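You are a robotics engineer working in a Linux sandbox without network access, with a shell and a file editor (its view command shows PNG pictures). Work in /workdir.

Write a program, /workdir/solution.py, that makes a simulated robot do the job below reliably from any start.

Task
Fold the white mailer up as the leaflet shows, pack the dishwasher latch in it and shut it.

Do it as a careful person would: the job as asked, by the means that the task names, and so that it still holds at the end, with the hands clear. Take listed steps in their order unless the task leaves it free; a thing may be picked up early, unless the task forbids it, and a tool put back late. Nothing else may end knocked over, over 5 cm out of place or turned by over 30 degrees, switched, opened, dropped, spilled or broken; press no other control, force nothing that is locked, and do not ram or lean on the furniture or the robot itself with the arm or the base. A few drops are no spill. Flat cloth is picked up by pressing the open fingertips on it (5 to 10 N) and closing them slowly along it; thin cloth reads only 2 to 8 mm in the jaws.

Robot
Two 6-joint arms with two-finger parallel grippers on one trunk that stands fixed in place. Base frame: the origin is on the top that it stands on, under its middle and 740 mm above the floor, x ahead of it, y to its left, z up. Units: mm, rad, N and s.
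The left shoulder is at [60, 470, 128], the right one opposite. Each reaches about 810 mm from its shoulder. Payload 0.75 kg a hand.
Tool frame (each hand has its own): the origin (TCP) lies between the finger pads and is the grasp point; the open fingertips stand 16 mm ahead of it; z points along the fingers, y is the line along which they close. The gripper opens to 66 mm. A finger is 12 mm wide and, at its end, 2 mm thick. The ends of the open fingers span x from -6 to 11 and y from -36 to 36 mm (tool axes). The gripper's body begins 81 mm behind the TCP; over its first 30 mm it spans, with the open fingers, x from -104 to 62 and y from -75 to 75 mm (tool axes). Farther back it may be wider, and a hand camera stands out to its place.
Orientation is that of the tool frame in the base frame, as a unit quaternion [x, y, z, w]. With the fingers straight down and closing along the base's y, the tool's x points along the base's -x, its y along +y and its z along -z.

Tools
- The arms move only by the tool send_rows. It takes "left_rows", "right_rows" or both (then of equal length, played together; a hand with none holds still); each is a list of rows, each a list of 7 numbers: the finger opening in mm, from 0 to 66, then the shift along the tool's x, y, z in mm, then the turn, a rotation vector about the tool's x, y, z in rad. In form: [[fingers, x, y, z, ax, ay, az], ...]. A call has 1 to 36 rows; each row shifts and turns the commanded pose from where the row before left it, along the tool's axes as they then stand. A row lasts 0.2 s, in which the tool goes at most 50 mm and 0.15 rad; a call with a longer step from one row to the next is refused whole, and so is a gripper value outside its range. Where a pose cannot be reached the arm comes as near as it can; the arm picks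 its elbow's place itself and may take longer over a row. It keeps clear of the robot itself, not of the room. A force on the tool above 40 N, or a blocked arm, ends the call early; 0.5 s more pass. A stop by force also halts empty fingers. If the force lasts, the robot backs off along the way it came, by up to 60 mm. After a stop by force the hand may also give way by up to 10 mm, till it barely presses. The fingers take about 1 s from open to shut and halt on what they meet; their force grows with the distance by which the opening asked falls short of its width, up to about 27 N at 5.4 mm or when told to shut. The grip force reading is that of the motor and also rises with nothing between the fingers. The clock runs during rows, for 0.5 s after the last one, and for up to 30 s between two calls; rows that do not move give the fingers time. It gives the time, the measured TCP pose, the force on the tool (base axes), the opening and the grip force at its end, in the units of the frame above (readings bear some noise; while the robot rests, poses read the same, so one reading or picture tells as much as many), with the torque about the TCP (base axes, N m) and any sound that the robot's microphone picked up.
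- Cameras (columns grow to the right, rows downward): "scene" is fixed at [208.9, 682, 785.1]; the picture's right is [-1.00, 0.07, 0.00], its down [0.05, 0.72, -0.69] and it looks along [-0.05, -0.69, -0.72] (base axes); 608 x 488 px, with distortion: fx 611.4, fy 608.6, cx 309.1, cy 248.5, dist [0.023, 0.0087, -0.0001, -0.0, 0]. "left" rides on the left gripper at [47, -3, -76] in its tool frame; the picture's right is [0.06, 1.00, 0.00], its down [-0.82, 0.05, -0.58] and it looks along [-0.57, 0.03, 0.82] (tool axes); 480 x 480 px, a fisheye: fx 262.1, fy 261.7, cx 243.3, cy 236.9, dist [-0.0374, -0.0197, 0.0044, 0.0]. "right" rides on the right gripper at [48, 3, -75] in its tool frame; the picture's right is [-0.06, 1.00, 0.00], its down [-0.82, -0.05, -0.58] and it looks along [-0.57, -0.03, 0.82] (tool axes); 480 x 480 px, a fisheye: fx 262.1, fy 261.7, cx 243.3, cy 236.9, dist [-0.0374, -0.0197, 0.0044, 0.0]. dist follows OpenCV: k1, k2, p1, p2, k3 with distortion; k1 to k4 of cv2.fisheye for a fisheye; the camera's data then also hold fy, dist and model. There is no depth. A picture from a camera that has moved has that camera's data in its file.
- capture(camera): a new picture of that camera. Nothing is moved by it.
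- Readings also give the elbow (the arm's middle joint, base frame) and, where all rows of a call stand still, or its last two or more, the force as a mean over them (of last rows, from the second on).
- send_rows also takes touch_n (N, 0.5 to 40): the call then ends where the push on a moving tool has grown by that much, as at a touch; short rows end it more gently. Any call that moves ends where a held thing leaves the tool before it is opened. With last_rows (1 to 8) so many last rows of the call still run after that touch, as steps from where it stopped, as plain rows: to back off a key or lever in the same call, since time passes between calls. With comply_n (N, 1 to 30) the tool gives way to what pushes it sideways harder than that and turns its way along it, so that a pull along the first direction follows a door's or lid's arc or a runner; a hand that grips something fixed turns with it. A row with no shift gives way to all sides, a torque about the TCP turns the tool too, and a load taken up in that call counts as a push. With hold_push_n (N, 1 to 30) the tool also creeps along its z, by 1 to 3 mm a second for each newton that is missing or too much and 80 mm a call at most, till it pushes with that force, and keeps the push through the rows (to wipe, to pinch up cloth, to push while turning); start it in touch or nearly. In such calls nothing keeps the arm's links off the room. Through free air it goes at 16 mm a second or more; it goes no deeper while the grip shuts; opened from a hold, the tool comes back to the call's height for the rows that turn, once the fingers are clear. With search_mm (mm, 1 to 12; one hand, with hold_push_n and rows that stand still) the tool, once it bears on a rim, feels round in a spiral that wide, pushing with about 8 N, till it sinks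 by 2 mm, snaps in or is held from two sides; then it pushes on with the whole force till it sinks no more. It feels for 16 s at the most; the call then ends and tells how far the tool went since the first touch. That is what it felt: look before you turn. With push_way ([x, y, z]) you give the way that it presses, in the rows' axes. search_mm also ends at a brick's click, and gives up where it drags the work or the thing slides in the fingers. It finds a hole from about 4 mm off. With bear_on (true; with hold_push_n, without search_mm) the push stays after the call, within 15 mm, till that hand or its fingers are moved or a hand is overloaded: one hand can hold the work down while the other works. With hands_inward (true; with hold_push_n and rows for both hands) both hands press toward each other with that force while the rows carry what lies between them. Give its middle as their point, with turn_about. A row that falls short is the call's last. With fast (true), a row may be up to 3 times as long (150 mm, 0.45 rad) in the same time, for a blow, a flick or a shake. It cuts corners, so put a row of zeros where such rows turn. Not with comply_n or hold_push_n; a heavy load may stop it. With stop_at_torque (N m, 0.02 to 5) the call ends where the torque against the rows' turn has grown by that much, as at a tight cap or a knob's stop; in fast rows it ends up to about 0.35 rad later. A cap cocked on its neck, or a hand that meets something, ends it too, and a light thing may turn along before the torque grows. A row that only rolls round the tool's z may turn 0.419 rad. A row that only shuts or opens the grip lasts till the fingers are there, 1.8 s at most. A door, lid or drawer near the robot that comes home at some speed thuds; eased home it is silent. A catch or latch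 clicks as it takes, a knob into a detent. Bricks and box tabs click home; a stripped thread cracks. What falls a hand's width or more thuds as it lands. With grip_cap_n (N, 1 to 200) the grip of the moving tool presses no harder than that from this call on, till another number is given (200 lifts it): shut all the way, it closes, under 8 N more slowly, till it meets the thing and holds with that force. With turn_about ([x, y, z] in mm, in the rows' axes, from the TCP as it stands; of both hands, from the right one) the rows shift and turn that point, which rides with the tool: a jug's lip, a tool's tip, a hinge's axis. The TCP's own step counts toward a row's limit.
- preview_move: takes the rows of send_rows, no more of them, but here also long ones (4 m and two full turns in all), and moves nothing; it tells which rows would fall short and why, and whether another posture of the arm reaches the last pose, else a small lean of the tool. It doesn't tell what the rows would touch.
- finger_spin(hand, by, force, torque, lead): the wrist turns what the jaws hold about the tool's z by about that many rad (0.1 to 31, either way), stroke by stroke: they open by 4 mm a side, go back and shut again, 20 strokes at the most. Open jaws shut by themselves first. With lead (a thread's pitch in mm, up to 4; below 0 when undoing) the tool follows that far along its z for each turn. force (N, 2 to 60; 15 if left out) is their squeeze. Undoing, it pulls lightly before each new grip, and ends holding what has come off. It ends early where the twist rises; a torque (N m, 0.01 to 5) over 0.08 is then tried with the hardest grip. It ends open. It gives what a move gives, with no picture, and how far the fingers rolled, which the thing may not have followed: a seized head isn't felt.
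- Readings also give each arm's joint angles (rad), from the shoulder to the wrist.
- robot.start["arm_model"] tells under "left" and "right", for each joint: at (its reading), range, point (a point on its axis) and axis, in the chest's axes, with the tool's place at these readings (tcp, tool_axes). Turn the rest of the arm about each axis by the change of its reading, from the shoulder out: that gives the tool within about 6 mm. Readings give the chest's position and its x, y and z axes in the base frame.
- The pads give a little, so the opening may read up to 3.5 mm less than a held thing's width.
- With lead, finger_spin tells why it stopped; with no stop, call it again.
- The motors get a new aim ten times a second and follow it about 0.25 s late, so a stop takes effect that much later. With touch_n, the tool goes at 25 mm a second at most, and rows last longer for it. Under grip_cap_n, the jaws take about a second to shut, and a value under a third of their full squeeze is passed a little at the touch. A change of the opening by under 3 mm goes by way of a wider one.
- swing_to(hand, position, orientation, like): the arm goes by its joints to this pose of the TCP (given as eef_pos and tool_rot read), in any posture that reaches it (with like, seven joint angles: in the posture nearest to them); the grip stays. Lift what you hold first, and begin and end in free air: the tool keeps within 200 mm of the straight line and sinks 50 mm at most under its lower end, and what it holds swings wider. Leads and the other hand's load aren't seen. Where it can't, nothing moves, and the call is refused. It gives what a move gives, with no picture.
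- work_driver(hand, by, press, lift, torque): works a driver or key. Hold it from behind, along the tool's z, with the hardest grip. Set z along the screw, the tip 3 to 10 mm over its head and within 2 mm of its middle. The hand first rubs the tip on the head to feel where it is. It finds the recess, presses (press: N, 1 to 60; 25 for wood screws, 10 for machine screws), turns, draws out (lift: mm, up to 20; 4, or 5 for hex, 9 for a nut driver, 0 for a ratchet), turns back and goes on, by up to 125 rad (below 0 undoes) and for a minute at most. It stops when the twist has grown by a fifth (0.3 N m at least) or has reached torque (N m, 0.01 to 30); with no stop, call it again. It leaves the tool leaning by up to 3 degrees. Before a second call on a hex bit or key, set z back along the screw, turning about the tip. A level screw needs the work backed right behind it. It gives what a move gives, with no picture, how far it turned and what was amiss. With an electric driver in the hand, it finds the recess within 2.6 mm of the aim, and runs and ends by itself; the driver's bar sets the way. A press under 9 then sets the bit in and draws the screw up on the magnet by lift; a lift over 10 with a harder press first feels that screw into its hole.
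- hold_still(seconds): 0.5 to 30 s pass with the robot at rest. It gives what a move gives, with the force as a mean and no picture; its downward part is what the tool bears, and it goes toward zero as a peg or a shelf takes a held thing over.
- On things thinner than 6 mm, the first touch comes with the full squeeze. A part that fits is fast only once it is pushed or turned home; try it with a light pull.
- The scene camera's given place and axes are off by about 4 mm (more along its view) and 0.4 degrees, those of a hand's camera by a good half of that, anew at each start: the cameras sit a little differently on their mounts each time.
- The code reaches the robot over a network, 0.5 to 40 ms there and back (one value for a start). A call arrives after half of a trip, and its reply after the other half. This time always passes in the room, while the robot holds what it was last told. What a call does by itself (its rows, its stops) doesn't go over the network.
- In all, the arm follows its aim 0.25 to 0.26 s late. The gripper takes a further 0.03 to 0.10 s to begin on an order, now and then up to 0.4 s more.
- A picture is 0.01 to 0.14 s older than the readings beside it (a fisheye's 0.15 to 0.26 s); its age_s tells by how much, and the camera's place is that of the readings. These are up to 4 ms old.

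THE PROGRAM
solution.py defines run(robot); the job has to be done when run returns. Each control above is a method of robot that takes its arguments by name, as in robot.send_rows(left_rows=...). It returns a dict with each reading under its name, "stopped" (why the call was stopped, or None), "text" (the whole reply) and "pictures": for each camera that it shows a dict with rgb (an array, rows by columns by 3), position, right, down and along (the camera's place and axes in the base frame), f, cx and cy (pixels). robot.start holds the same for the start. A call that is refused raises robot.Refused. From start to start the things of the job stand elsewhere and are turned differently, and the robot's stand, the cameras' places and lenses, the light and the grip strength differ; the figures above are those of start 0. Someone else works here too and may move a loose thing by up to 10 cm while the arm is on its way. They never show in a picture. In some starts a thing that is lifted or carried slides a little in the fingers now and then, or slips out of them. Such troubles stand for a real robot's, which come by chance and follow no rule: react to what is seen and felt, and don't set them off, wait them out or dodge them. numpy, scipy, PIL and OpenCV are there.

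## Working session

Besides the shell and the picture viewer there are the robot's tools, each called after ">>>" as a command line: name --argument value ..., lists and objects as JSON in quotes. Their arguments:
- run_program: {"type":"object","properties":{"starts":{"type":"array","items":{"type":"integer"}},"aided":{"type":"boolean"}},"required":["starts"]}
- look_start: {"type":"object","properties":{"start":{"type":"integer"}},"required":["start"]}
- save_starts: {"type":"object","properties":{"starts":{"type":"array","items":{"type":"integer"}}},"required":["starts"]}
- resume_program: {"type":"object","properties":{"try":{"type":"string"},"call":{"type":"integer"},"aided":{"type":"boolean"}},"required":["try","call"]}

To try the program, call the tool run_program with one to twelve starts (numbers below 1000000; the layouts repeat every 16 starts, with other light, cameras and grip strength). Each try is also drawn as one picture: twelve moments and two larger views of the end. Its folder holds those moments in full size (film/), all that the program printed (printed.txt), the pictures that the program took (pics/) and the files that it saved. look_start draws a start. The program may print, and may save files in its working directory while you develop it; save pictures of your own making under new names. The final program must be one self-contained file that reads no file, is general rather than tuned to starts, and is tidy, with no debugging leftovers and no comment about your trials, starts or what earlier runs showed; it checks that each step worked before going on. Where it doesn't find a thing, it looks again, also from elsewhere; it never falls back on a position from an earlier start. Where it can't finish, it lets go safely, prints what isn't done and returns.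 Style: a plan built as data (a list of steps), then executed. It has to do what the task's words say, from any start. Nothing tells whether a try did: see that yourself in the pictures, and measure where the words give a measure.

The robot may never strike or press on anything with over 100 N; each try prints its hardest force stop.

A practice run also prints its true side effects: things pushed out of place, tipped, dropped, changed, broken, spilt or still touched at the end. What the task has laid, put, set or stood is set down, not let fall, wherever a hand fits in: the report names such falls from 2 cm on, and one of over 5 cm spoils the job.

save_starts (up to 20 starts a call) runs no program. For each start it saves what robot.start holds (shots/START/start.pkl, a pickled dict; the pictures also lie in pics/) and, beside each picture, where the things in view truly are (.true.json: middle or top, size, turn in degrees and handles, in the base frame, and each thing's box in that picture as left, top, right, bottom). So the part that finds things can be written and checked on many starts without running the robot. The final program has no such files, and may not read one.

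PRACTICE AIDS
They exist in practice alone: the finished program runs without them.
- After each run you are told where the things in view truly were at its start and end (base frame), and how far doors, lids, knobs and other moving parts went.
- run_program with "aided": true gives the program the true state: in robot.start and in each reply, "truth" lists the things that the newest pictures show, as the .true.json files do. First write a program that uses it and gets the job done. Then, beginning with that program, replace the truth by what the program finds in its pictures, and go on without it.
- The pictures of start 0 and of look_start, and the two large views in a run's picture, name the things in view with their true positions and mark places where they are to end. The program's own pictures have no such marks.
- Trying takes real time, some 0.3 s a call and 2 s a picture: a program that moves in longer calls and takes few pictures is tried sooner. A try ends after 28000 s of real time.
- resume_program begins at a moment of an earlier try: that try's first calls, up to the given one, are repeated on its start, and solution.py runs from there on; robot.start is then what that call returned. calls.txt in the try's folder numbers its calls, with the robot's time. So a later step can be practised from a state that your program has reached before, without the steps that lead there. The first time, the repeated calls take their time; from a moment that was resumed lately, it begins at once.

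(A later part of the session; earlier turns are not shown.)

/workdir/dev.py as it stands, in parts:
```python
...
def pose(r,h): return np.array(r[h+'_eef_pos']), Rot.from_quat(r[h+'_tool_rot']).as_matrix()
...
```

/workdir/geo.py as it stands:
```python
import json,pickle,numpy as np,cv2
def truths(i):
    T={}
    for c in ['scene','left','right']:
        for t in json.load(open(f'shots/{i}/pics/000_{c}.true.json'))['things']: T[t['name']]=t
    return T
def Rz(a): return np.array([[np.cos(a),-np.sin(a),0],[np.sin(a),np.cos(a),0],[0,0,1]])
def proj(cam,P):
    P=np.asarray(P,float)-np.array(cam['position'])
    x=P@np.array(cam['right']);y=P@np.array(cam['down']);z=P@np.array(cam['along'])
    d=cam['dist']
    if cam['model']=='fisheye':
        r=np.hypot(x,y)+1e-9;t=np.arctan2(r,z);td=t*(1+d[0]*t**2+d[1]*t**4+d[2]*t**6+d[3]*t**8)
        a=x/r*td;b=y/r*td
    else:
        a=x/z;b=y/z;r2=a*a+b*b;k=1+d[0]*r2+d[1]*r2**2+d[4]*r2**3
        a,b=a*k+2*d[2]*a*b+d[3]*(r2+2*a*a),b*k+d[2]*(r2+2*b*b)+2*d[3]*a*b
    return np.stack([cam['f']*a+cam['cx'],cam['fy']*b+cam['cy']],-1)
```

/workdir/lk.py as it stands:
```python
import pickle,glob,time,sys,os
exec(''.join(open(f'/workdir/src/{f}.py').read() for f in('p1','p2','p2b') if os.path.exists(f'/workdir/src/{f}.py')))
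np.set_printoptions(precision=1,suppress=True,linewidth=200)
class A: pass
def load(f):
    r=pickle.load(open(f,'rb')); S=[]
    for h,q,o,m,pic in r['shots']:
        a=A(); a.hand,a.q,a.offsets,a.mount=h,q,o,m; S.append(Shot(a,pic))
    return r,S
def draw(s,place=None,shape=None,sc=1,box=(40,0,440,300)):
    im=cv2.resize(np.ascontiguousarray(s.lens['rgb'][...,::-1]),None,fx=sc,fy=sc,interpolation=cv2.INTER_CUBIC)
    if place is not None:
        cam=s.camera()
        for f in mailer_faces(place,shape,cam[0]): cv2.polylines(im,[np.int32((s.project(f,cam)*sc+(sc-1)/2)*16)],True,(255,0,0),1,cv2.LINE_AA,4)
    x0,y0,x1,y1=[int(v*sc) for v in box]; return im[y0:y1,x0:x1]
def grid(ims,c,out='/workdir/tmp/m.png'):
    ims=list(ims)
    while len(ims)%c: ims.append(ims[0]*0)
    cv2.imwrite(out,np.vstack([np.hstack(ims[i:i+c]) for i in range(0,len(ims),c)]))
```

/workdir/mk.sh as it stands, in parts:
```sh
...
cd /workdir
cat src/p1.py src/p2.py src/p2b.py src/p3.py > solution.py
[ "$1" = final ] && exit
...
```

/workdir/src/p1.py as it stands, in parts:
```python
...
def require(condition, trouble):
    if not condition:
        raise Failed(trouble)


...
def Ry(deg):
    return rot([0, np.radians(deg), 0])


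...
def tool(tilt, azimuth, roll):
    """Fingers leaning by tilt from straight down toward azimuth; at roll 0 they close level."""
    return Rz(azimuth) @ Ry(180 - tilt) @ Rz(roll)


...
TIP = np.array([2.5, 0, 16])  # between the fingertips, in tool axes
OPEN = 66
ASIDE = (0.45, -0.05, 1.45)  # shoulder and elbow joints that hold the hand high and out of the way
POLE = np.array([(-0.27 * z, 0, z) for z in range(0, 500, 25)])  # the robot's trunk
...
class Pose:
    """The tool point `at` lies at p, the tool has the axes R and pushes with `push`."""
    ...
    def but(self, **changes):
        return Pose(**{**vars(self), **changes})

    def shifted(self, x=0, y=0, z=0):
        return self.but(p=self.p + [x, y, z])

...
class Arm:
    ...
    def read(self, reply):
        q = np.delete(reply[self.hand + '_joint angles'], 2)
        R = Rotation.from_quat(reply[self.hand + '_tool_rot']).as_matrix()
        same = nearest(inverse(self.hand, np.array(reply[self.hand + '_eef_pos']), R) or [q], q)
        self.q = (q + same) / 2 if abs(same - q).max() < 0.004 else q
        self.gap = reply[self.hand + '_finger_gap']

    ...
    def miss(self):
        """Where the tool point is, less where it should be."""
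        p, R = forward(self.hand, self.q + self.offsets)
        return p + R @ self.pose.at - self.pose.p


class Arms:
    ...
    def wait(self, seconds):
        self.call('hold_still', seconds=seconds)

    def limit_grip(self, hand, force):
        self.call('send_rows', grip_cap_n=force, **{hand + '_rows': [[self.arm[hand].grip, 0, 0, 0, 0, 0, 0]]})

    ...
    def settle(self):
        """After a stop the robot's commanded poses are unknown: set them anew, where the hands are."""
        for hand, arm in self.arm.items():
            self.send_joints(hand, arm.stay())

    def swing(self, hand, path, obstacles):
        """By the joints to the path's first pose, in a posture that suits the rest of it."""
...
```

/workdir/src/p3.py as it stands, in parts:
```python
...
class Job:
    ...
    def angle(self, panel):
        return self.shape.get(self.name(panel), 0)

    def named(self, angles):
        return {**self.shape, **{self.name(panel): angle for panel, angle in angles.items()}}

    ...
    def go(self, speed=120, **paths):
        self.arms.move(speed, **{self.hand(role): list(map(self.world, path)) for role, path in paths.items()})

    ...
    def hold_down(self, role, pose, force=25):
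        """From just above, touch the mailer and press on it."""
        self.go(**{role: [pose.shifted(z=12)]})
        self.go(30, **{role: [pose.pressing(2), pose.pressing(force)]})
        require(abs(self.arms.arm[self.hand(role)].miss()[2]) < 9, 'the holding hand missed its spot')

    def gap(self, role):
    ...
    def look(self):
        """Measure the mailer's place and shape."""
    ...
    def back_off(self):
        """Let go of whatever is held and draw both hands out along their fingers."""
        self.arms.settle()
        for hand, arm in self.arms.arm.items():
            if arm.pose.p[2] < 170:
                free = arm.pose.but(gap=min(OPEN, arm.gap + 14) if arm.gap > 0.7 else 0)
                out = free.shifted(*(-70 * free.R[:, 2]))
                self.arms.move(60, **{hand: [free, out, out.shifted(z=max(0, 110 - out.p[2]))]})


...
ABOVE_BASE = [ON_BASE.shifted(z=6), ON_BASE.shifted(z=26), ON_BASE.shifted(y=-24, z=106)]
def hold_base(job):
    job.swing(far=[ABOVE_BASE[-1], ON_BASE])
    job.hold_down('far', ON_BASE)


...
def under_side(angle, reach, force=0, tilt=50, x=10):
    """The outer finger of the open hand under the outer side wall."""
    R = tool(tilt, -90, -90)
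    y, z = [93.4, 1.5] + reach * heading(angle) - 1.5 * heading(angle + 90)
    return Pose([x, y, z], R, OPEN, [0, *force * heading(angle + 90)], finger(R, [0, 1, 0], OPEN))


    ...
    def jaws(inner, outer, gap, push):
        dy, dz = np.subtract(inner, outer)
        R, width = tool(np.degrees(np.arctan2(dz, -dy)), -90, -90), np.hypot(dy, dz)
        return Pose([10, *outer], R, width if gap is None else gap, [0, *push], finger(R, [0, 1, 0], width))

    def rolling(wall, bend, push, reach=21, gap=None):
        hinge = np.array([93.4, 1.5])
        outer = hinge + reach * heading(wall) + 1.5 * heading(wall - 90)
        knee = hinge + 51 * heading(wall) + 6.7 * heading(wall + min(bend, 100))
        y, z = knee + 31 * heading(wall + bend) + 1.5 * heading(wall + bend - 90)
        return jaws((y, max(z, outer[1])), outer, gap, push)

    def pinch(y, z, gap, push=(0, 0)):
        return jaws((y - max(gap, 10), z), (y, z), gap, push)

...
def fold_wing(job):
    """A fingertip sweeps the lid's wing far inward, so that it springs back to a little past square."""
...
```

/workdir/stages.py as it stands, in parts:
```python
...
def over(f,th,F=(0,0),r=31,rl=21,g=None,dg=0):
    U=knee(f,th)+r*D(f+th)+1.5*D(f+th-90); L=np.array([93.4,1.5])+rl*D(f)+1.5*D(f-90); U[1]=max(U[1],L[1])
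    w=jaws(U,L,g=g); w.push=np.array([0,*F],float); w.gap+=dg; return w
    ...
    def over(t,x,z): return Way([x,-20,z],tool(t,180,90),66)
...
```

```bash
cd /workdir; sed -n 340,700p src/p3.py; cat src/dv.py
```

```text
    def grip(*arguments):
        return front_grip(job.angle('front'), *arguments).mirrored()

    tilted = rolled(grip(), 9, -123, 21)
    job.swing(near=[low(140, 60), low(140, 8), *map(under, range(20, 140, 20))], far=[grip(110, 40), grip(), tilted])
    job.go(near=[low(140, 8)], far=[grip(36, 40)])
    job.go(far=[grip()])
    job.go(40, far=[tilted])
    job.go(60, near=[low(90, 8), low(90, 14)])
    job.go(40, far=[grip()])
    job.go(far=[grip(36, 40), grip(85, 40)])
    on_base, on_side = Pose([10, -45, 4], tool(20, 80, 180), 40), Pose([17, -122, 4], tool(32, 90, 180), 34)
    job.swing(far=[on_base.shifted(z=96), on_base])
    job.hold_down('far', on_base)
    job.go(60, near=[under(angle, 2) for angle in (20, 40, 60, 82)])
    job.arms.wait(15)
    job.go(60, near=[under(60), under(36)])
    job.go(far=[on_side.shifted(y=77, z=11), on_side.shifted(z=21)])  # makes room for the lid to come over
    job.hold_down('far', on_side)
    job.go(60, near=[under(angle, 2) for angle in (50, 65, 80, 100, 115, 130)] + [under(142, 3)])
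    job.arms.wait(25)
    job.go(60, near=[under(angle) for angle in (130, 110, 90, 78)])
    job.go(near=[under(78, y=160)], far=[on_side.shifted(z=6), on_side.shifted(y=-48, z=96)])
    job.go(far=[on_side.shifted(73, -108, 136)])


ON_BASE = Pose([3, -19, 4], tool(25, 118, 195))
ABOVE_BASE = [ON_BASE.shifted(z=6), ON_BASE.shifted(z=26), ON_BASE.shifted(y=-24, z=106)]


def hold_base(job):
    job.swing(far=[ABOVE_BASE[-1], ON_BASE])
    job.hold_down('far', ON_BASE)


def fold_ears(job):
    """A fingertip sweeps each ear far inward, so that it springs back to square."""
    turns = [0, 45, 90, 130, 170]
    ears = [('front', 1, 157, [75, 80, 85, 95, 110], [32, 32, 34, 36, 42]),
            ('back', -1, 150, [95, 65, 58, 45, 42], [42, 38, 36, 34, 38])]
    hold_base(job)
    for wall, sign, farthest, azimuths, tilts in ears:
        def against(turn, force=0):
            c, s = heading(turn)
            out = np.array([sign * c, s, 0])
            lean = 17 / np.tan(np.radians(job.angle(wall)))
            return Pose([sign * (56.5 + lean - 38 * s), 90 + 38 * c, 17] + 5 * out,
                        tool(np.interp(turn, turns, tilts), np.interp(turn, turns, azimuths) - 180, 180), 0, -force * out)

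        beside = against(-25).shifted(y=45)
        job.swing(near=[beside.shifted(z=70), against(0), against(90), against(170)])
        job.go(near=[beside.shifted(z=10), against(-20)])
        job.go(60, near=[against(turn, 2 + (turn > 90)) for turn in (*range(0, 150, 15), farthest)])
        job.arms.wait(10)
        job.go(80, near=[*map(against, range(150, 89, -15)), against(80).shifted(y=90, z=30)])
    behind = Pose([-115, 108, 105], tool(50, -90, 180))  # the back wall has given way: push it upright by the wing
    job.go(near=[behind.shifted(95, 62), behind.shifted(0, 62), behind])
    job.go(60, near=[behind.shifted(63), behind.shifted(30), behind.shifted(30, 62), behind.shifted(115, 92)])
    job.go(far=ABOVE_BASE)


def under_side(angle, reach, force=0, tilt=50, x=10):
    """The outer finger of the open hand under the outer side wall."""
    R = tool(tilt, -90, -90)
    y, z = [93.4, 1.5] + reach * heading(angle) - 1.5 * heading(angle + 90)
    return Pose([x, y, z], R, OPEN, [0, *force * heading(angle + 90)], finger(R, [0, 1, 0], OPEN))


def crease_side(job, by):
    """With the blank tilted, a finger goes under the side wall; the hand grips it there and creases its top."""
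    def grip(*arguments):
        return (side_grip(*arguments) if by == 'side' else front_grip(job.angle('front'), *arguments)).mirrored()

    def astride(wall, top, gap=0, back=-1):
        y, z = [93.4, 1.5] + 51 * heading(wall) + back * heading(top)
        return Pose([10, y, z], tool(90 - top, -90, -90), gap)

    if job.angle('top') > 28:
        return
    upright = grip() if by == 'side' else front_grip(88).mirrored()
    tilted = rolled(upright, 8, -95, 2) if by == 'side' else rolled(upright, 6, -201, 2)
    job.swing(far=[grip(100, 40), grip()],
              near=[under_side(15, 150, tilt=40), under_side(5, 70), under_side(90, 42, tilt=55), astride(60, 100)])
    job.go(far=[grip(36, 40)], near=[under_side(3, 125)])
    job.go(far=[grip()])
    job.go(40, far=[tilted])
    job.go(60, near=[under_side(5, 75)])
    job.go(40, far=[upright])
    job.go(far=[upright.but(gap=40), upright.but(gap=40).shifted(z=64)])
    hold_base(job)
    job.go(60, near=[under_side(20, 62, 1), astride(27, 40, 36)])
    job.go(near=[astride(27, 40)])
    job.go(60, near=[astride(22, 65), astride(14, 90), astride(8, 113)])
    job.arms.wait(8)
    job.go(60, near=[astride(20, 108), astride(40, 104), astride(55, 108), astride(35, 96)])
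    job.go(near=[astride(28, 88, 36), astride(28, 88, 36, 85)])
    job.go(far=ABOVE_BASE)


def roll_side_over(job):
    """The outer finger raises the side wall, the other rolls its inner half over; a press locks the tabs."""
    def jaws(inner, outer, gap, push):
        dy, dz = np.subtract(inner, outer)
        R, width = tool(np.degrees(np.arctan2(dz, -dy)), -90, -90), np.hypot(dy, dz)
        return Pose([10, *outer], R, width if gap is None else gap, [0, *push], finger(R, [0, 1, 0], width))

    def rolling(wall, bend, push, reach=21, gap=None):
        hinge = np.array([93.4, 1.5])
        outer = hinge + reach * heading(wall) + 1.5 * heading(wall - 90)
        knee = hinge + 51 * heading(wall) + 6.7 * heading(wall + min(bend, 100))
        y, z = knee + 31 * heading(wall + bend) + 1.5 * heading(wall + bend - 90)
        return jaws((y, max(z, outer[1])), outer, gap, push)

    def pinch(y, z, gap, push=(0, 0)):
        return jaws((y - max(gap, 10), z), (y, z), gap, push)

    clicks = job.arms.clicks
    if job.angle('top') + job.angle('inner') < 155:
        outside = under_side(0, 0).but(p=[10, 155, 12])
        job.swing(near=[outside.shifted(y=45, z=90), outside, under_side(88, 42), pinch(96, 9, 27)])
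        hold_base(job)
        job.go(near=[outside.shifted(y=45, z=63), outside])
        job.go(60, near=[under_side(14, 43)] + [under_side(angle, 42, 4) for angle in (30, 45, 60, 75, 88)])
        job.go(40, near=[rolling(86, 64, (-5, 0), 40, 46), rolling(85, 82, (-3, -4), 35, 46),
                         rolling(84, 98, (-1, -8), gap=46), rolling(84, 120, (-1, -9))])
        job.go(far=ABOVE_BASE)
        job.go(40, near=[pinch(96, 21, 27, (-4, -7)), pinch(96, 12, 27, (-4, -8))])
        job.go(40, near=[pinch(95, 12, 0, (0, -8))])
        job.arms.wait(2)
        shut = 6 < job.gap('near') < 11
        job.arms.limit_grip(job.hand('near'), 9)  # lightly gripped, the inner wall is stroked down into its slots
        job.go(20, near=[pinch(95, 12, 0, (0, -16)), pinch(95, 4, 0, (0, -22))])
        job.arms.wait(1)
        job.go(20, near=[pinch(98, 4, 16, (0, -10))])
        job.arms.limit_grip(job.hand('near'), 200)
        job.go(40, near=[pinch(101, 12, 24), pinch(101, 12, OPEN)], far=[ABOVE_BASE[-1].shifted(y=-50)])
        job.go(near=[pinch(101, 75, OPEN), pinch(101, 90, OPEN).shifted(x=25)])
        job.look()
        require(shut, 'the inner wall does not lie against the outer one')
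    right = 'far' if job.side > 0 else 'near'  # the right hand has the shorter way to either wall
    for x, y in ((20, 86), (5, 84), (32, 88)):
        on_top = Pose([x, y, 54], Ry(18) @ tool(0, 90 * job.side, 0))
        job.swing(**{right: [on_top.shifted(15, 0, 40), on_top]})
        job.hold_down(right, on_top, 28)
        job.go(**{right: [on_top.shifted(z=6), on_top.shifted(15, 0, 46)]})
        if job.arms.clicks > clicks:
            job.shape = job.expected
            return
    raise Failed('the tabs did not click home')


def fold_wing(job):
    """A fingertip sweeps the lid's wing far inward, so that it springs back to a little past square."""
    def against(turn, force=0):
        c, s = heading(turn)
        out, turns = np.array([-c, s, 0]), [0, 45, 90, 130, 170]
        lean = 93.5 / np.tan(np.radians(job.angle('back')))
        R = tool(np.interp(turn, turns, [68, 68, 66, 64, 62]), np.interp(turn, turns, [112, 95, 75, 60, 45]) - 180, 180)
        return Pose([-56 - lean + 29 * s, 82 + 29 * c, 95] + 4.5 * out, R, 0, -force * out)

    holder = Pose([4, -25, 4], tool(14, 160, 168))
    above = [holder.shifted(z=6), holder.shifted(z=26), holder.shifted(16, 0, 106)]
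    job.swing(far=[above[-1], holder])
    job.hold_down('far', holder)
    job.swing(near=[against(-30).shifted(y=60), against(0), against(90), against(160)])
    job.go(near=[against(-25)])
    job.go(50, near=[against(turn, 6) for turn in (*range(0, 151, 15), 162)])
    job.arms.wait(20)
    job.go(80, near=[*map(against, range(150, 74, -15)), against(75).shifted(y=80)])
    job.go(far=above)


def pack_latch(job):
    def inside(z, gap=0, aside=(0, 0)):
        return job.world(Pose([-2 + 0.2 * (z - 17), 0, z], Ry(15) @ tool(0, -90, 0), gap).shifted(*aside))

    job.stand_aside('right')
    hover_over_latch(job)
    if not latch_in_box(job):
        grasp_latch(job)
        job.arms.move(left=[inside(24, aside=(30, 200))])
        require_latch_held(job)
        job.arms.move(left=[inside(80, aside=(15, 175)), inside(80)])
        require_latch_held(job)
        job.arms.move(40, left=[inside(16)])
        require_latch_held(job)
        job.latch = job.place
        job.arms.move(80, left=[inside(16, 48), inside(90, 48), inside(90, OPEN, (15, 60))])
    place = job.place
    job.look()
    require(job.lies_at(place, (12, 12, 8)), 'the box has moved')


ON_RIM = Pose([5, 89, 54], tool(42, -90, -90))
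ABOVE_RIM = [ON_RIM.shifted(z=6), ON_RIM.shifted(y=45, z=46)]


def lid_edge(lid):
    """x and z of the hinge between the lid and its tuck flap."""
    return [-56, 52.7] + 110.3 * heading(90 - lid)


def lid_lean(job):
    return job.angle('back') + job.angle('lid') - 90


def crease_lid(job):
    """The hand grips the tuck flap, creases it, and with it the lid's hinge."""
    def astride(tuck, lid=lid_lean(job), gap=0, back=-1, force=0):
        x, z = lid_edge(lid) + back * heading(90 - lid - tuck)
        return Pose([x, -45, z], tool(lid + tuck, 180, 90), gap).pressing(force)

    tuck = job.angle('tuck')
    job.swing(near=[ABOVE_RIM[-1], ON_RIM], far=[astride(tuck + 5, gap=40, back=70), *map(astride, (0, 60, 110))])
    job.hold_down('near', ON_RIM, 22)
    job.go(far=[astride(tuck + 3, gap=40, back=10), astride(tuck, gap=40)])
    job.go(far=[astride(tuck)])
    job.go(60, far=[astride(turn, force=6) for turn in (30, 60, 95) if turn > tuck])
    job.go(60, far=[astride(100 - lid, lid, force=3) for lid in (10, 20, 30, 40, 48, 58)])
    job.arms.wait(5)
    job.go(80, far=[astride(42, 45), astride(42, 28)])
    job.go(far=[astride(42, 28, 30), astride(42, 28, 30, 60)], near=ABOVE_RIM)


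def shut_lid(job):
    """The front finger bends the tuck flap in behind the front wall, then the other presses the lid home."""
    def on_lid(lid, clear=0):
        return lid_edge(lid) - 40 * heading(90 - lid) + (1.5 + clear) * heading(180 - lid)

    def guiding(lid, tuck, clear=5, back=0, loaded=True, extra=0):
        down, out = heading(90 - lid - tuck), heading(180 - lid - tuck)
        tip = lid_edge(lid) + 33 * down + 1.5 * out
        dx, dz = tip - on_lid(lid, clear)
        R, gap = tool(np.degrees(np.arctan2(-dz, dx)), 180, 90), min(OPEN, np.hypot(dx, dz))
        # the force that balances the moments in both creases, within what friction bears
        tuck_moment, lid_moment = np.clip((tuck - 43) * 7, 0, 280), np.clip((lid - 26) * 10, 0, 290)
        normal, (c, s) = tuck_moment / 33, heading(tuck)
        shear = np.clip(((lid_moment - tuck_moment) / 110 - normal * c) / s, -0.6 * normal, 0.6 * normal)
        fx, fz = loaded * (shear * down - normal * out) - extra * heading(180 - lid)
        return Pose([tip[0], -35, tip[1]] - back * R[:, 2], R, gap, [fx, 0, fz], finger(R, [1, 0, 0], gap))

    def pressing(lid, force, tilt=0, gap=62, clear=0):
        (x, z), R = on_lid(lid, clear), tool(tilt, 180, 90)
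        return Pose([x, -35, z], R, gap, at=finger(R, [-1, 0, 0], gap)).pressing(force)

    lid, tuck = lid_lean(job), job.angle('tuck')
    path = [guiding(*np.maximum(angles, (lid + 2, tuck + 2)))
            for angles in ((32, 46), (44, 56), (50, 70), (53, 85), (55, 100), (57, 116), (65, 116), (70, 114))]
    job.swing(near=[ABOVE_RIM[-1], ON_RIM], far=[guiding(lid, tuck, 8, 45, False), *path])
    job.hold_down('near', ON_RIM, 22)
    job.go(60, far=[guiding(lid, tuck, 8, 8, False)])
    job.go(40, far=path + [guiding(72, 110, -1, extra=2), pressing(75, 5, 5, 50), pressing(80, 6), pressing(90, 14)])
    job.arms.wait(25)
    job.go(40, far=[pressing(90, 0, clear=7)])
    job.go(far=[pressing(90, 0, clear=80)], near=ABOVE_RIM)


# ---------------------------------------------------------------- the plan

# `folds` gives, for each panel that the step folds, the least, the usual and the greatest angle that it may rest at.
Step = namedtuple('Step', 'title action side arguments folds', defaults=(1, {}, {}))
WALL, EAR, BENT = (65, 85, 110), (60, 90, 120), (-45, -11, 45)
CREASED = {'outer': (5, 19, 80), 'top': (28, 58, 125)}
LOCKED = {'outer': (78, 90, 102), 'top': (60, 87, 120), 'inner': (60, 93, 120),
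          'front ear': (60, 90, 120), 'back ear': (60, 90, 120)}
TRIES = 3
PLAN = [
    Step('find the mailer and the latch', find_mailer),
    Step('put the latch aside', put_latch_aside),
    Step('slide the blank to the edge of the table', slide_to_edge),
    Step('refine the calibration', refine_calibration),
    Step('fold the front wall up', fold_front, -1, folds={'front': WALL, 'front ear+': BENT, 'front ear-': BENT}),
    Step('turn the lid to the right hand', move_mailer, -1, dict(goal=(238, -110, 40), by='front', inset=32)),
    Step('fold the back wall up', fold_back, -1, folds={'back': WALL}),
    Step('turn the left side to the hands', move_mailer, -1, dict(goal=(215, -110, -25), by='front')),
    Step('fold the left ears in', fold_ears, 1, folds={'front ear': EAR, 'back ear': EAR}),
    Step('crease the left wall', crease_side, 1, dict(by='front'), CREASED),
    Step('roll the left wall over', roll_side_over, 1, folds=LOCKED),
    Step('turn the right side to the hands', move_mailer, 1, dict(goal=(222, -5, 25), by='side')),
    Step('fold the right ears in', fold_ears, -1, folds={'front ear': EAR, 'back ear': EAR}),
    Step('crease the right wall', crease_side, -1, dict(by='side'), CREASED),
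    Step('roll the right wall over', roll_side_over, -1, folds=LOCKED),
    Step('fold the right wing in', fold_wing, -1, folds={'wing': (75, 95, 130)}),
    Step('turn the left side to the hands', move_mailer, 1, dict(goal=(195, -35, -25), by='side')),
    Step('fold the left wing in', fold_wing, 1, folds={'wing': (75, 95, 130)}),
    Step('pack the latch', pack_latch),
    Step('crease the lid', crease_lid, folds={'lid': (10, 26, 50), 'tuck': (25, 43, 70)}),
    Step('shut the lid', shut_lid, folds={'lid': (83, 90, 100), 'tuck': (60, 90, 120)}),
]


def perform(job, step):
    job.side = step.side
    job.expected = job.named({panel: usual for panel, (_, usual, _) in step.folds.items()})
    step.action(job, **step.arguments)
    if step.folds:
        job.look()
    for panel, (least, _, greatest) in step.folds.items():
        require(least <= job.angle(panel) <= greatest, f'the {panel} panel rests at {job.angle(panel):.0f} degrees')


def recover(job, number, place):
    """Before a step is tried again: free the hands, look, and fetch the mailer back if it has been moved."""
    job.back_off()
    if number > 0:
        job.look()
        placings = [step for step in PLAN[:number + 1] if step.action in (slide_to_edge, move_mailer)]
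        if placings and placings[-1] is not PLAN[number] and not job.lies_at(place, (15, 25, 10)):
            perform(job, placings[-1])


def run(robot):
    job = Job(robot)
    for number, step in enumerate(PLAN):
        place = job.place
        for attempt in range(TRIES):
            try:
                if attempt:
                    recover(job, number, place)
                perform(job, step)
                break
            except Failed as trouble:
                print(f'Trying to {step.title}: {trouble}.')
        else:
            with suppress(Failed):
                job.back_off()
            print('Not done:', '; '.join(left.title for left in PLAN[number:]))
            return
    print('The latch is packed and the mailer is shut.')


# ======== DEV wrapper
import pickle as _pk, time as _tm, os as _os
if RESUME: RESUME=RESUME.replace('@',re.search(r'start(\d+)',_os.getcwd())[1])
_LOG=open('log.txt','a')
def log(*a): print(*a,file=_LOG,flush=True)
_NAMES={'front wall':'front','back wall':'back','lid':'lid','tuck flap':'tuck'}
for _s,_k in(('left','-'),('right','+')):
    for _a,_b in(('front ear','front ear'),('back ear','back ear'),('outer wall','outer'),('wall top','top'),('inner wall','inner'),('lid wing','wing')): _NAMES[f'{_s} {_a}']=_b+_k
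_AB=lambda k:''.join(w[0] for w in k.rstrip('+-').split()).upper()+k[len(k.rstrip('+-')):] if k not in('tuck',) else 'Tk'
def _sh(s): return ' '.join(f'{_AB(k)}{v:.0f}' for k,v in s.items() if abs(v)>=2.5)
def _I(v,d=0): return '('+' '.join(f'{x:.{d}f}' for x in v)+')'
class _Robot:
    def __init__(s,robot,base): s.robot=robot; s.n=base; s.start=robot.start; s.Refused=robot.Refused; s.place=None; s.shape={}; s.latch=None; s.tilt=0; s.fresh=set(); s.see(robot.start)
    def see(s,r):
        for t in r.get('truth') or []:
            n=t['name']
            if n=='white mailer': s.place=np.array([*t['centre'][:2],(t['yaw']+90)%360-180]); s.tilt=t.get('tilt',0)
            elif n=='dishwasher latch': s.latch=[*t['centre'],t['yaw']]
            elif n[13:] in _NAMES and 'now' in t: s.shape[_NAMES[n[13:]]]=t['now']
    def __getattr__(s,k):
        def f(**kw):
            s.n+=1
            try: r=getattr(s.robot,k)(**kw)
            except s.Refused as e: log('   refused',s.n,k,str(e)[:150]); raise
            s.see(r)
            if r.get('stopped'): log('   STOP',s.n,r['stopped'][:120])
            open('texts.txt','a').write(f'## {s.n} {k}\n'+r.get('text','').split('truth')[0][:1500]+'\n')
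            if 'out of reach' in r.get('text',''): log('   SHORT',s.n,re.search('.*out of reach.*',r['text'])[0][:150])
            if r.get('heard'): log('   heard',s.n,r['heard'])
            return r
        return f
_D=dict(looks=[],off=np.zeros(3),n=0)
def _state(job): return (_I(job.robot.place)+(f' t{job.robot.tilt}' if job.robot.tilt else '')+' '+_sh(job.robot.shape)) if job.robot.place is not None else ''
_go=Job.go
def _go2(job,speed=120,**paths):
    _go(job,speed,**paths)
    M=Rz(job.place.yaw); log('     go',job.robot.n,*[r[0]+_I(M.T@job.arms.arm[job.hand(r)].miss()*[1,job.side,1])+f'g{job.gap(r):.1f}' for r in paths],_state(job))
Job.go=_go2
_track=track
def track(shots,edge,place,*guesses):
    job=_D['job']; R=job.robot; t0=_tm.time()
    rec=dict(call=R.n,title=_D['title'],place=tuple(place),guesses=guesses,true=(R.place,dict(R.shape)),edge=job.edge,shots=[(s.arm.hand,s.q,s.arm.offsets,s.arm.mount,s.lens) for s in shots])
    _pk.dump(rec,open(f'look{R.n:03d}.pkl','wb'))
    found=_track(shots,edge,place,*guesses); q=track.quality
    if R.place is None: log('   saw',R.n,'q%.2f'%q,found and _I(found[0])+' '+_sh(found[1])); return found
    err=np.subtract(found[0],R.place) if found else np.full(3,99); bad={k:(v,R.shape[k]) for k,v in (found[1] if found else {}).items() if k in R.shape and abs(v-R.shape[k])>7}
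    log('   saw',R.n,'q%.2f'%q,'err',_I(err,1),*[f'{_AB(k)}{a:.0f}/{b:.0f}' for k,(a,b) in bad.items()],'| true',_state(job))
    if TRUTH and (abs(err-_D['off']).max()>6 or any(abs(a-b)>25 for a,b in bad.values())):
        log('   OVERRIDE'); return Place(*(R.place+_D['off'])),{**guesses[0],**R.shape}
    return found
_cs=calibration_series
def calibration_series(job,views):
    n=len(sum(job.series,[]))
    try: _cs(job,views)
    finally:
        _,m=calibrate(job.arms.arm,job.series,job.places)
        log('   calib',len(m),'views, misfit max %.1f'%m.max(),_I(job.place,1),*[_I(np.degrees(a.offsets),1) for a in job.arms.arm.values()])
        if job.robot.place is not None: _D['off']=np.subtract(job.place,job.robot.place); log('   err',_I(_D['off'],1))
_sl=search_latch
def search_latch(shot,near=None):
    r=_sl(shot,near); _pk.dump(dict(shots=[(shot.arm.hand,shot.q,shot.arm.offsets,shot.arm.mount,shot.lens)],near=near and tuple(near),true=_D['job'].robot.latch),open(f'latch{_D["job"].robot.n:03d}{shot.arm.hand[0]}{abs(shot.q[0]):.2f}.pkl','wb')); log('   latch',_D['job'].robot.n,'%.2f'%r[0],_I(r[1]),'true',_D['job'].robot.latch); return r
_perform=perform
def perform(job,step):
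    i=[s is step for s in PLAN].index(True); _D['title']=step.title
    if i==STOP_AT: raise SystemExit
    log(f'-- {i} {step.title}, after call {job.robot.n}',f'edge {job.edge}' if i==1 else '')
    _pk.dump(dict(call=job.robot.n,place=job.place and tuple(job.place),shape=job.shape,latch=job.latch and tuple(job.latch),edge=job.edge,off=_D['off'],places=[tuple(p) for p in job.places],
        series=[[(g.shot.arm.hand,g.shot.q,g.shot.given,g.camera,g.weight) for g in s] for s in job.series],cal={h:(a.offsets,a.mount) for h,a in job.arms.arm.items()}),open(f'state{i:02d}.pkl','wb')) if not _os.path.exists(f'state{i:02d}.pkl') else None
    try: _perform(job,step)
    except Failed as e: log('   FAILED',job.robot.n,e,_state(job)); raise
_rec=recover
def recover(job,*a):
    try: _rec(job,*a)
    except Failed as e: log('   RECOVER FAILED',job.robot.n,e); raise
_init=Job.__init__
def _init2(job,robot):
    _init(job,robot); _D['job']=job
    if RESUME:
        S=_pk.load(open(RESUME,'rb')); job.robot.n=S['call']
        job.place=S['place'] and Place(*S['place']); job.shape=S['shape']; job.latch=S['latch'] and Place(*S['latch']); job.edge=S['edge']; _D['off']=S['off']; job.places=[Place(*p) for p in S['places']]
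        for h,a in job.arms.arm.items(): a.offsets,a.mount=S['cal'][h]
        def mk(h,q,given,cam,w): s=Shot.__new__(Shot); s.arm,s.q,s.given=job.arms.arm[h],q,given; return Sighting(s,cam,w)
        job.series=[[mk(*g) for g in s] for s in S['series']]
        job.expected=job.shape; job.arms.settle()
Job.__init__=_init2
_run=run
def run(robot):
    global perform
    first=int(RESUME[-6:-4]) if RESUME else 0; inner=perform
    perform=lambda job,step: inner(job,step) if [s is step for s in PLAN].index(True)>=first else None
    try: _run(_Robot(robot,0))
    except SystemExit: pass
    log('-- end after call',_D['job'].robot.n,_state(_D['job']))
```

```bash
cd /workdir; cat t16.py; ls runs/069_start18/ | head -80; grep -h heard runs/069*/log.txt runs/07*/log.txt; tail -30 runs/069_start18/log.txt | cut -c1-200
```

```text
from lk import *
def ab(k): return ''.join(w[0] for w in k.rstrip('+-').split()).upper()+k[len(k.rstrip('+-')):] if k!='tuck' else 'Tk'
F=sorted(glob.glob(sys.argv[1]+'/look*.pkl')); show=[int(a) for a in sys.argv[2:]]; ims=[]; last=None
for f in F:
    r,S=load(f)
    if last!=os.path.dirname(f): last=os.path.dirname(f); print('==',last)
    if show and r['call'] not in show: continue
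    t0=time.time(); g=track(S,r['edge'],Place(*r['place']),*r['guesses']); tp,ts=r['true']
    print(r['call'],r['title'][:22].ljust(22),'%.2f'%track.quality,'%.1fs'%(time.time()-t0),end=' ')
    if g: print(np.subtract(g[0],tp),' '.join(f'{ab(k)}{v:.0f}/{ts[k]:.0f}' for k,v in g[1].items() if k in ts and(abs(v-ts[k])>4 or r['guesses'][0].get(k,0)!=r['guesses'][1].get(k,0))))
    else: print('NONE')
    if show: ims+=[draw(s,*(g or (Place(*tp),ts)),sc=2,box=(80,0,420,270)) for s in S]
if show: grid(ims,2)
calls.txt
film
film.png
latch076l0.63.pkl
latch076l0.79.pkl
latch076r0.71.pkl
latch076r0.79.pkl
latch444l1.42.pkl
latch447l1.42.pkl
log.txt
look092.pkl
look147.pkl
look162.pkl
look193.pkl
look208.pkl
look233.pkl
look260.pkl
look285.pkl
look300.pkl
look325.pkl
look354.pkl
look385.pkl
look403.pkl
look420.pkl
look440.pkl
look460.pkl
look480.pkl
look500.pkl
pics
printed.txt
solution.py
state00.pkl
state01.pkl
state02.pkl
state03.pkl
state04.pkl
state05.pkl
state06.pkl
state07.pkl
state08.pkl
state09.pkl
state10.pkl
state11.pkl
state12.pkl
state13.pkl
state14.pkl
state15.pkl
state16.pkl
state17.pkl
state18.pkl
state19.pkl
state20.pkl
texts.txt
   heard 278 click, click
   heard 378 click, click
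   heard 273 thud, thud
   heard 297 click, click
   heard 296 click, click
     go 423 f(0 -0 -1)g0.0 (201 -35 -25) FE-90 O-89 T-89 F86 I-90 BE-90 B91 FE+90 O+89 W-96 T+87 BE+90 I+93
     go 424 f(-0 -1 -0)g0.0 (201 -35 -25) FE-90 O-89 T-89 F86 I-90 BE-90 B91 FE+90 O+89 W-96 T+87 BE+90 I+93
     go 428 n(-1 1 -0)g0.0 (200 -35 -25) FE-89 O-89 T-89 F86 I-90 BE-90 B91 FE+90 O+89 W-96 T+87 BE+90 I+93
     go 429 n(1 3 1)g0.0 (200 -35 -25) FE-90 O-89 T-89 F86 I-90 BE-90 B92 FE+90 O+89 W-96 T+87 L-4 BE+90 I+93 W+152
     go 431 n(-0 0 -0)g0.0 (200 -35 -25) FE-89 O-89 T-89 F86 I-90 BE-90 B91 FE+90 O+89 W-96 T+87 BE+90 I+93 W+91
     go 432 f(-1 -0 -1)g0.0 (199 -37 -25) FE-89 O-89 T-89 F86 I-90 BE-90 B91 FE+90 O+89 W-96 T+87 BE+90 I+93 W+91
   saw 440 q0.96 err (-5.3 2.8 0.7) | true (199 -37 -25) FE-89 O-89 T-89 F86 I-90 BE-90 B91 FE+90 O+89 W-96 T+87 BE+90 I+93 W+91
-- 18 pack the latch, after call 440 
   latch 444 0.61 (88 276 -9) true [97.0, 273.0, 12.0, -6.0]
   latch 447 0.66 (86 274 -6) true [97.0, 273.0, 12.0, -6.0]
   saw 460 q0.96 err (-5.3 2.5 0.1) O-82/89 | true (198 -37 -24) FE-90 O-89 T-89 F86 I-90 BE-90 B91 FE+90 O+89 W-96 T+87 BE+90 I+93 W+91
-- 19 crease the lid, after call 460 
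     go 465 n(-1 -1 0)g0.0 (198 -37 -24) FE-90 O-89 T-89 F86 I-90 BE-90 B91 FE+90 O+89 W-96 T+87 BE+90 I+93 W+91
     go 466 n(-1 -1 1)g0.0 (198 -37 -24) FE-90 O-89 T-89 F86 I-90 BE-90 B91 FE+90 O+90 W-96 T+87 BE+90 I+93 W+91
     go 467 f(-0 1 1)g40.0 (198 -37 -24) FE-90 O-89 T-89 F86 I-90 BE-90 B91 FE+90 O+90 W-96 T+87 BE+90 I+93 W+91
     go 468 f(1 1 -1)g2.2 (198 -37 -24) FE-90 O-89 T-89 F86 I-90 BE-90 B91 FE+90 O+90 W-96 T+87 BE+90 I+93 W+91
     go 469 f(6 2 -1)g2.2 (198 -37 -24) FE-90 O-89 T-89 F86 I-90 BE-90 B91 FE+90 O+90 W-96 T+87 BE+90 I+92 W+91 Tk87
     go 470 f(1 1 1)g2.0 (198 -37 -24) FE-89 O-89 T-89 F86 I-90 BE-90 B91 FE+90 O+90 W-96 T+87 L56 BE+90 I+92 W+91 Tk43
     go 472 f(0 1 0)g2.0 (198 -37 -24) FE-89 O-89 T-89 F86 I-90 BE-90 B92 FE+90 O+90 W-96 T+87 L26 BE+90 I+92 W+91 Tk43
     go 473 f(0 0 0)g30.4 n(0 1 -1)g0.0 (198 -36 -24) FE-89 O-89 T-89 F86 I-90 BE-90 B92 FE+90 O+89 W-96 T+87 L26 BE+90 I+92 W+91 Tk43
   saw 480 q0.92 err (-7.2 2.5 -0.0) | true (198 -36 -24) FE-89 O-89 T-89 F86 I-90 BE-90 B92 FE+90 O+89 W-96 T+87 L26 BE+90 I+92 W+91 Tk43
-- 20 shut the lid, after call 480 
     go 486 n(-1 -1 -1)g0.0 (198 -36 -24) FE-89 O-89 T-89 F86 I-90 BE-90 B92 FE+90 O+89 W-96 T+87 L26 BE+90 I+92 W+91 Tk43
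     go 487 n(-2 -1 1)g0.0 (198 -36 -24) FE-89 O-89 T-89 F86 I-90 BE-90 B92 FE+90 O+90 W-96 T+87 L26 BE+90 I+92 W+91 Tk43
     go 488 f(-0 0 1)g66.0 (198 -36 -24) FE-89 O-89 T-89 F86 I-90 BE-90 B92 FE+90 O+90 W-96 T+87 L26 BE+90 I+92 W+91 Tk43
     go 489 f(-1 -3 -4)g61.8 (197 -36 -25) FE-90 O-89 T-89 F86 I-90 BE-90 B92 FE+90 O+90 W-96 T+87 L91 BE+90 I+92 W+91 Tk88
     go 491 f(-0 1 1)g61.6 (197 -36 -25) FE-89 O-89 T-89 F86 I-90 BE-90 B92 FE+90 O+90 W-96 T+87 L91 BE+90 I+92 W+91 Tk88
     go 492 f(0 -0 -1)g61.6 n(-0 1 -1)g0.0 (197 -35 -24) FE-89 O-89 T-89 F86 I-90 BE-90 B92 FE+89 O+89 W-96 T+87 L91 BE+90 I+92 W+91 Tk88
   saw 500 q0.95 err (-7.3 2.8 -0.2) L84/91 Tk102/88 | true (197 -35 -24) FE-89 O-89 T-89 F86 I-90 BE-90 B92 FE+89 O+89 W-96 T+87 L91 BE+90 I+92 W+91 Tk88
-- end after call 500 (197 -35 -24) FE-89 O-89 T-89 F86 I-90 BE-90 B92 FE+89 O+89 W-96 T+87 L91 BE+90 I+92 W+91 Tk88
```

```bash
cd /workdir; python3 t16.py runs/069_start18 500; cat lk.py
```

```text
== runs/069_start18
500 shut the lid           0.95 0.9s [-7.3  2.8 -0.2] L84/91 Tk102/88 FE+85/89
import pickle,glob,time,sys,os
exec(''.join(open(f'/workdir/src/{f}.py').read() for f in('p1','p2','p2b') if os.path.exists(f'/workdir/src/{f}.py')))
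np.set_printoptions(precision=1,suppress=True,linewidth=200)
class A: pass
def load(f):
    r=pickle.load(open(f,'rb')); S=[]
    for h,q,o,m,pic in r['shots']:
        a=A(); a.hand,a.q,a.offsets,a.mount=h,q,o,m; S.append(Shot(a,pic))
    return r,S
def draw(s,place=None,shape=None,sc=1,box=(40,0,440,300)):
    im=cv2.resize(np.ascontiguousarray(s.lens['rgb'][...,::-1]),None,fx=sc,fy=sc,interpolation=cv2.INTER_CUBIC)
    if place is not None:
        cam=s.camera()
        for f in mailer_faces(place,shape,cam[0]): cv2.polylines(im,[np.int32((s.project(f,cam)*sc+(sc-1)/2)*16)],True,(255,0,0),1,cv2.LINE_AA,4)
    x0,y0,x1,y1=[int(v*sc) for v in box]; return im[y0:y1,x0:x1]
def grid(ims,c,out='/workdir/tmp/m.png'):
    ims=list(ims)
    while len(ims)%c: ims.append(ims[0]*0)
    cv2.imwrite(out,np.vstack([np.hstack(ims[i:i+c]) for i in range(0,len(ims),c)]))
```

View /workdir/tmp/m.png

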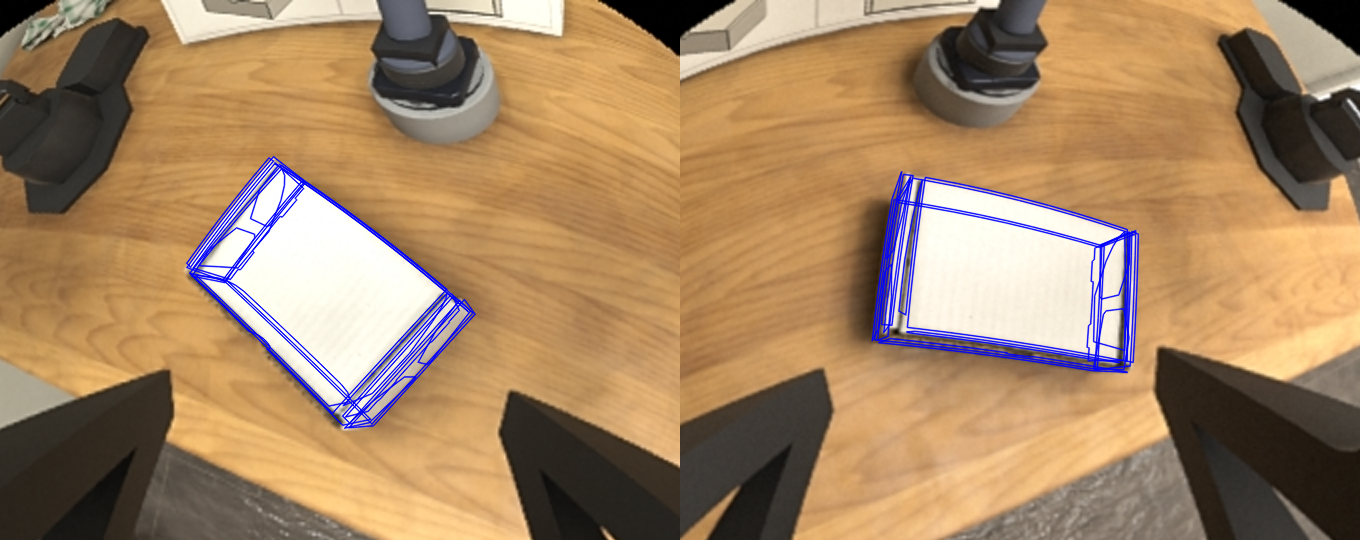

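```bash
cd /workdir; python3 - <<'E'
import re
p='src/p3.py'; s=open(p).read()
a=s.index("    clicks = job.arms.clicks\n"); b=s.index("def fold_wing(job):")
s=s[:a]+'''    outside = under_side(0, 0).but(p=[10, 155, 12])
    job.swing(near=[outside.shifted(y=45, z=90), outside, under_side(88, 42), pinch(96, 9, 27)])
    hold_base(job)
    job.go(near=[outside.shifted(y=45, z=63), outside])
    job.go(60, near=[under_side(14, 43)] + [under_side(angle, 42, 4) for angle in (30, 45, 60, 75, 88)])
    job.go(40, near=[rolling(86, 64, (-5, 0), 40, 46), rolling(85, 82, (-3, -4), 35, 46),
                     rolling(84, 98, (-1, -8), gap=46), rolling(84, 120, (-1, -9))])
    job.go(far=ABOVE_BASE)
    job.go(40, near=[pinch(96, 21, 27, (-4, -7)), pinch(96, 12, 27, (-4, -8))])
    job.go(40, near=[pinch(95, 12, 0, (0, -8))])
    job.arms.wait(2)
    job.arms.limit_grip(job.hand('near'), 9)  # lightly gripped, the inner wall is stroked down into its slots
    job.go(20, near=[pinch(95, 12, 0, (0, -16)), pinch(95, 4, 0, (0, -22))])
    job.arms.wait(1)
    job.go(20, near=[pinch(98, 4, 16, (0, -10))])
    job.arms.limit_grip(job.hand('near'), FULL_GRIP)
    job.go(40, near=[pinch(101, 12, 24), pinch(101, 12, OPEN)], far=[ABOVE_BASE[-1].shifted(y=-50)])
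    job.go(near=[pinch(101, 50, OPEN), jaws((48, 100), (108, 72), OPEN, (0, 0))])


def lock_tabs(job):
    """A press on the rolled wall's top drives its tabs home; if they have missed, the wall is rolled again."""
    right = 'far' if job.side > 0 else 'near'  # the right hand has the shorter way to either wall
    for x, y in ((20, 86), (5, 84), (32, 88)):
        if job.arms.clicks or job.angle('outer') < 70:
            break
        on_top = Pose([x, y, 54], Ry(18) @ tool(0, 90 * job.side, 0))
        job.swing(**{right: [on_top.shifted(15, 0, 40), on_top]})
        job.hold_down(right, on_top, 28)
        job.go(**{right: [on_top.shifted(z=6), on_top.shifted(15, 0, 46)]})
    require(job.arms.clicks, 'the tabs did not click home')
    job.shape = job.expected = job.named({panel: usual for panel, (_, usual, _) in ROLLED.items()})
    job.look()


'''+s[b:]
s=s.replace('''the other rolls its inner half over; a press locks the tabs."""''','''the other rolls its inner half over."""''')
s=s.replace('''    if job.angle('top') > 28:
        return
''','''    job.arms.clicks = 0
    if job.angle('top') > 28:
        return
''')
s=s.replace('''        self.arms.settle()
        for hand, arm in self.arms.arm.items():
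            if arm''','''        self.arms.settle()
        for hand, arm in self.arms.arm.items():
            self.arms.limit_grip(hand, FULL_GRIP)
            if arm''')
s=s.replace('''        require(abs(self.arms.arm[self.hand(role)].miss()[2]) < 9, 'the holding hand missed its spot')
''','''        arm = self.arms.arm[self.hand(role)]
        require(abs(arm.miss()[2]) < 9 and arm.pose.push.any(), 'the holding hand missed its spot')
''')
open(p,'w').write(s)
p='src/p1.py'; s=open(p).read()
s=s.replace("OPEN = 66\n","OPEN, FULL_GRIP = 66, 200\n"); open(p,'w').write(s)
E
cat dry2.py
```

```text
"""dry2.py START [edge]: the plan against a kinematic fake robot"""
import sys,pickle,os,numpy as np,coll,model
from geo import truths
exec(''.join(open(f'/workdir/src/{f}.py').read() for f in('p1','p2','p3')))
JOINT_GIVE=JOINT_GIVE*0
def _grid(p):
    a,b=p.min(0),p.max(0); g=np.stack(np.meshgrid(*[np.linspace(a[i]+.01,b[i]-.01,int((b[i]-a[i])/6)+2) for i in(0,1)]),-1).reshape(-1,2); g=g[model.inside(p,g)]; return np.c_[g,np.full(len(g),1.5)]
GRID={n:_grid(p.outline) for n,p in PANELS.items()}
LOW=[]
class Fake:
    class Refused(Exception): pass
    def __init__(s,i):
        s.start=pickle.load(open(f'/workdir/shots/{i}/start.pkl','rb')); s.r=dict(s.start,text='',heard='click'); s.n=0; s.tag=''
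        s.q={h:np.delete(s.r[h+'_joint angles'],2) for h in SIDE}; s.cmd={h:forward(h,s.q[h]) for h in SIDE}; s.shape=None
    def set(s,h,near=None):
        sol=inverse(h,*s.cmd[h])
        if not sol: print(s.tag,'cmd out of reach',h,s.cmd[h][0]); return
        q=nearest(sol,s.q[h] if near is None else near); q=q+slack(h,q)[0]; s.q[h]=q; p,R=forward(h,q)
        s.r[h+'_eef_pos']=p.tolist(); s.r[h+'_tool_rot']=Rotation.from_matrix(R).as_quat().tolist(); s.r[h+'_joint angles']=np.insert(q,2,0).tolist()
    def check(s,out,hands,card):
        def note(k,v,lim):
            if v[0]<lim: out[k]=min(out.get(k,(99,)),v)
        a={h:(*forward(h,s.q[h]),s.r[h+'_finger_gap']) for h in SIDE}; note('hands',coll.hands(*a['left'],*a['right']),10)
        for h in hands:
            p,R,g=a[h]; _,_,names,B=coll.cl(g); note(h[0]+' table',coll.table(p,R,g),5)
            pole=np.array([[-.27*z,0,z] for z in range(0,500,15)]); d=(coll.sdf((pole-p)@R,B).min(1)-np.where(pole[:,2]<110,55,30)); note(h[0]+' pole',(d.min(),'@%d'%pole[d.argmin(),2]),15)
            if not card:
                note(h[0]+' sing',(abs(np.degrees(s.q[h][4])),''),10); note(h[0]+' limit',(np.degrees(leeway(s.q[h])),str(np.minimum(s.q[h]-LIMITS[:,0],LIMITS[:,1]-s.q[h]).argmin())),6)
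                P=coll.cl(g)[0]@R.T+p; LOW.extend((s.tag,*x) for x in P[P[:,2]<28][::7]); continue
            F=panel_frames(job.place,s.shape or job.shape)
            for n,P in GRID.items():
                Q=(P@F[n][1].T+F[n][0]-p)@R; Q=Q[np.linalg.norm(Q-[0,0,-60],axis=1)<200]
                if len(Q): d=coll.sdf(Q,B).min(0)-1.5; note(h[0]+' '+n,(d.min(),names[d.argmin()]),15)
    def tell(s,kind,out):
        if out: print(f'  {s.tag} {kind} {s.n}:','; '.join(f'{k} {v[1]} {v[0]:.0f}' for k,v in out.items()))
    def send_rows(s,**kw):
        s.n+=1; out={}; hands=[h for h in SIDE if h+'_rows' in kw]
        for i in range(len(kw[hands[0]+'_rows'])):
            for h in hands:
                r=kw[h+'_rows'][i]; assert np.linalg.norm(r[1:4])<=50 and np.linalg.norm(r[4:])<=.15,r
                p,R=s.cmd[h]; s.cmd[h]=(p+R@r[1:4],R@rot(r[4:])); s.set(h); s.r[h+'_finger_gap']=r[0]
            if i%2: s.check(out,hands,False); 'pack' in s.tag and s.check(out,hands,True)
        s.tell('rows',out); return dict(s.r)
    def swing_to(s,hand,position,orientation,like):
        s.n+=1; q0=s.q[hand]; s.cmd[hand]=(np.array(position),Rotation.from_quat(orientation).as_matrix()); s.set(hand,np.delete(like,2)); q1=s.q[hand]; out={}
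        a,b=forward(hand,q0)[0],forward(hand,q1)[0]
        for f in np.linspace(0,1,14)[1:]:
            s.q[hand]=q0+f*(q1-q0); s.check(out,[hand],True); p=forward(hand,s.q[hand])[0]
            if min(a[2],b[2])-p[2]>45: out['sinks']=(min(a[2],b[2])-p[2],'')
            t=np.clip((p-a)@(b-a)/((b-a)@(b-a)+1e-9),0,1)
            if np.linalg.norm(a+t*(b-a)-p)>180: out['wide']=(np.linalg.norm(a+t*(b-a)-p),'')
        s.tell(f'SWING {hand[0]}',out); return dict(s.r)
    def hold_still(s,seconds): s.n+=1; return dict(s.r)
i=int(sys.argv[1]); f=Fake(i); T=truths(i); job=Job(f); m,l=T['white mailer'],T['dishwasher latch']
job.place=Place(*m['centre'][:2],(m['yaw']+90)%360-180); job.latch=Place(*l['centre'][:2],(l['yaw']+135)%180-135); job.edge=float(sys.argv[2]); job.places=[job.place]; job.series=[[]]
require=lambda c,t:None if c or not('reach' in t or 'limit' in t or 'no view' in t) else (_ for _ in()).throw(Failed(t))
Job.shots=lambda job,*h:[None]; search_latch=lambda s,near=None:(1,job.latch); track=lambda shots,edge,place,e,b:(place,e)
N=[0]
def add_sightings(job,shots): N[0]+=1; return np.zeros(1)
def _fm(job): survey(job,0); calibration_series(job,CALIBRATION_VIEWS)
PLAN[0]=PLAN[0]._replace(action=_fm)
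_look=Job.look
def _lk(job):
    f.shape=job.expected; _look(job); f.shape=None
Job.look=_lk
last=int(sys.argv[3]) if len(sys.argv)>3 else 99
for k,step in enumerate(PLAN[:last]):
    f.tag=f'{k} {step.action.__name__}'; N[0]=0
    try: perform(job,step)
    except Failed as e: print('FAIL',f.tag,e)
    if N[0]: print(' ',f.tag,N[0],'views')
print('dry done',f.n,'calls'); pickle.dump(LOW,open('/workdir/tmp/low.pkl','wb'))
```

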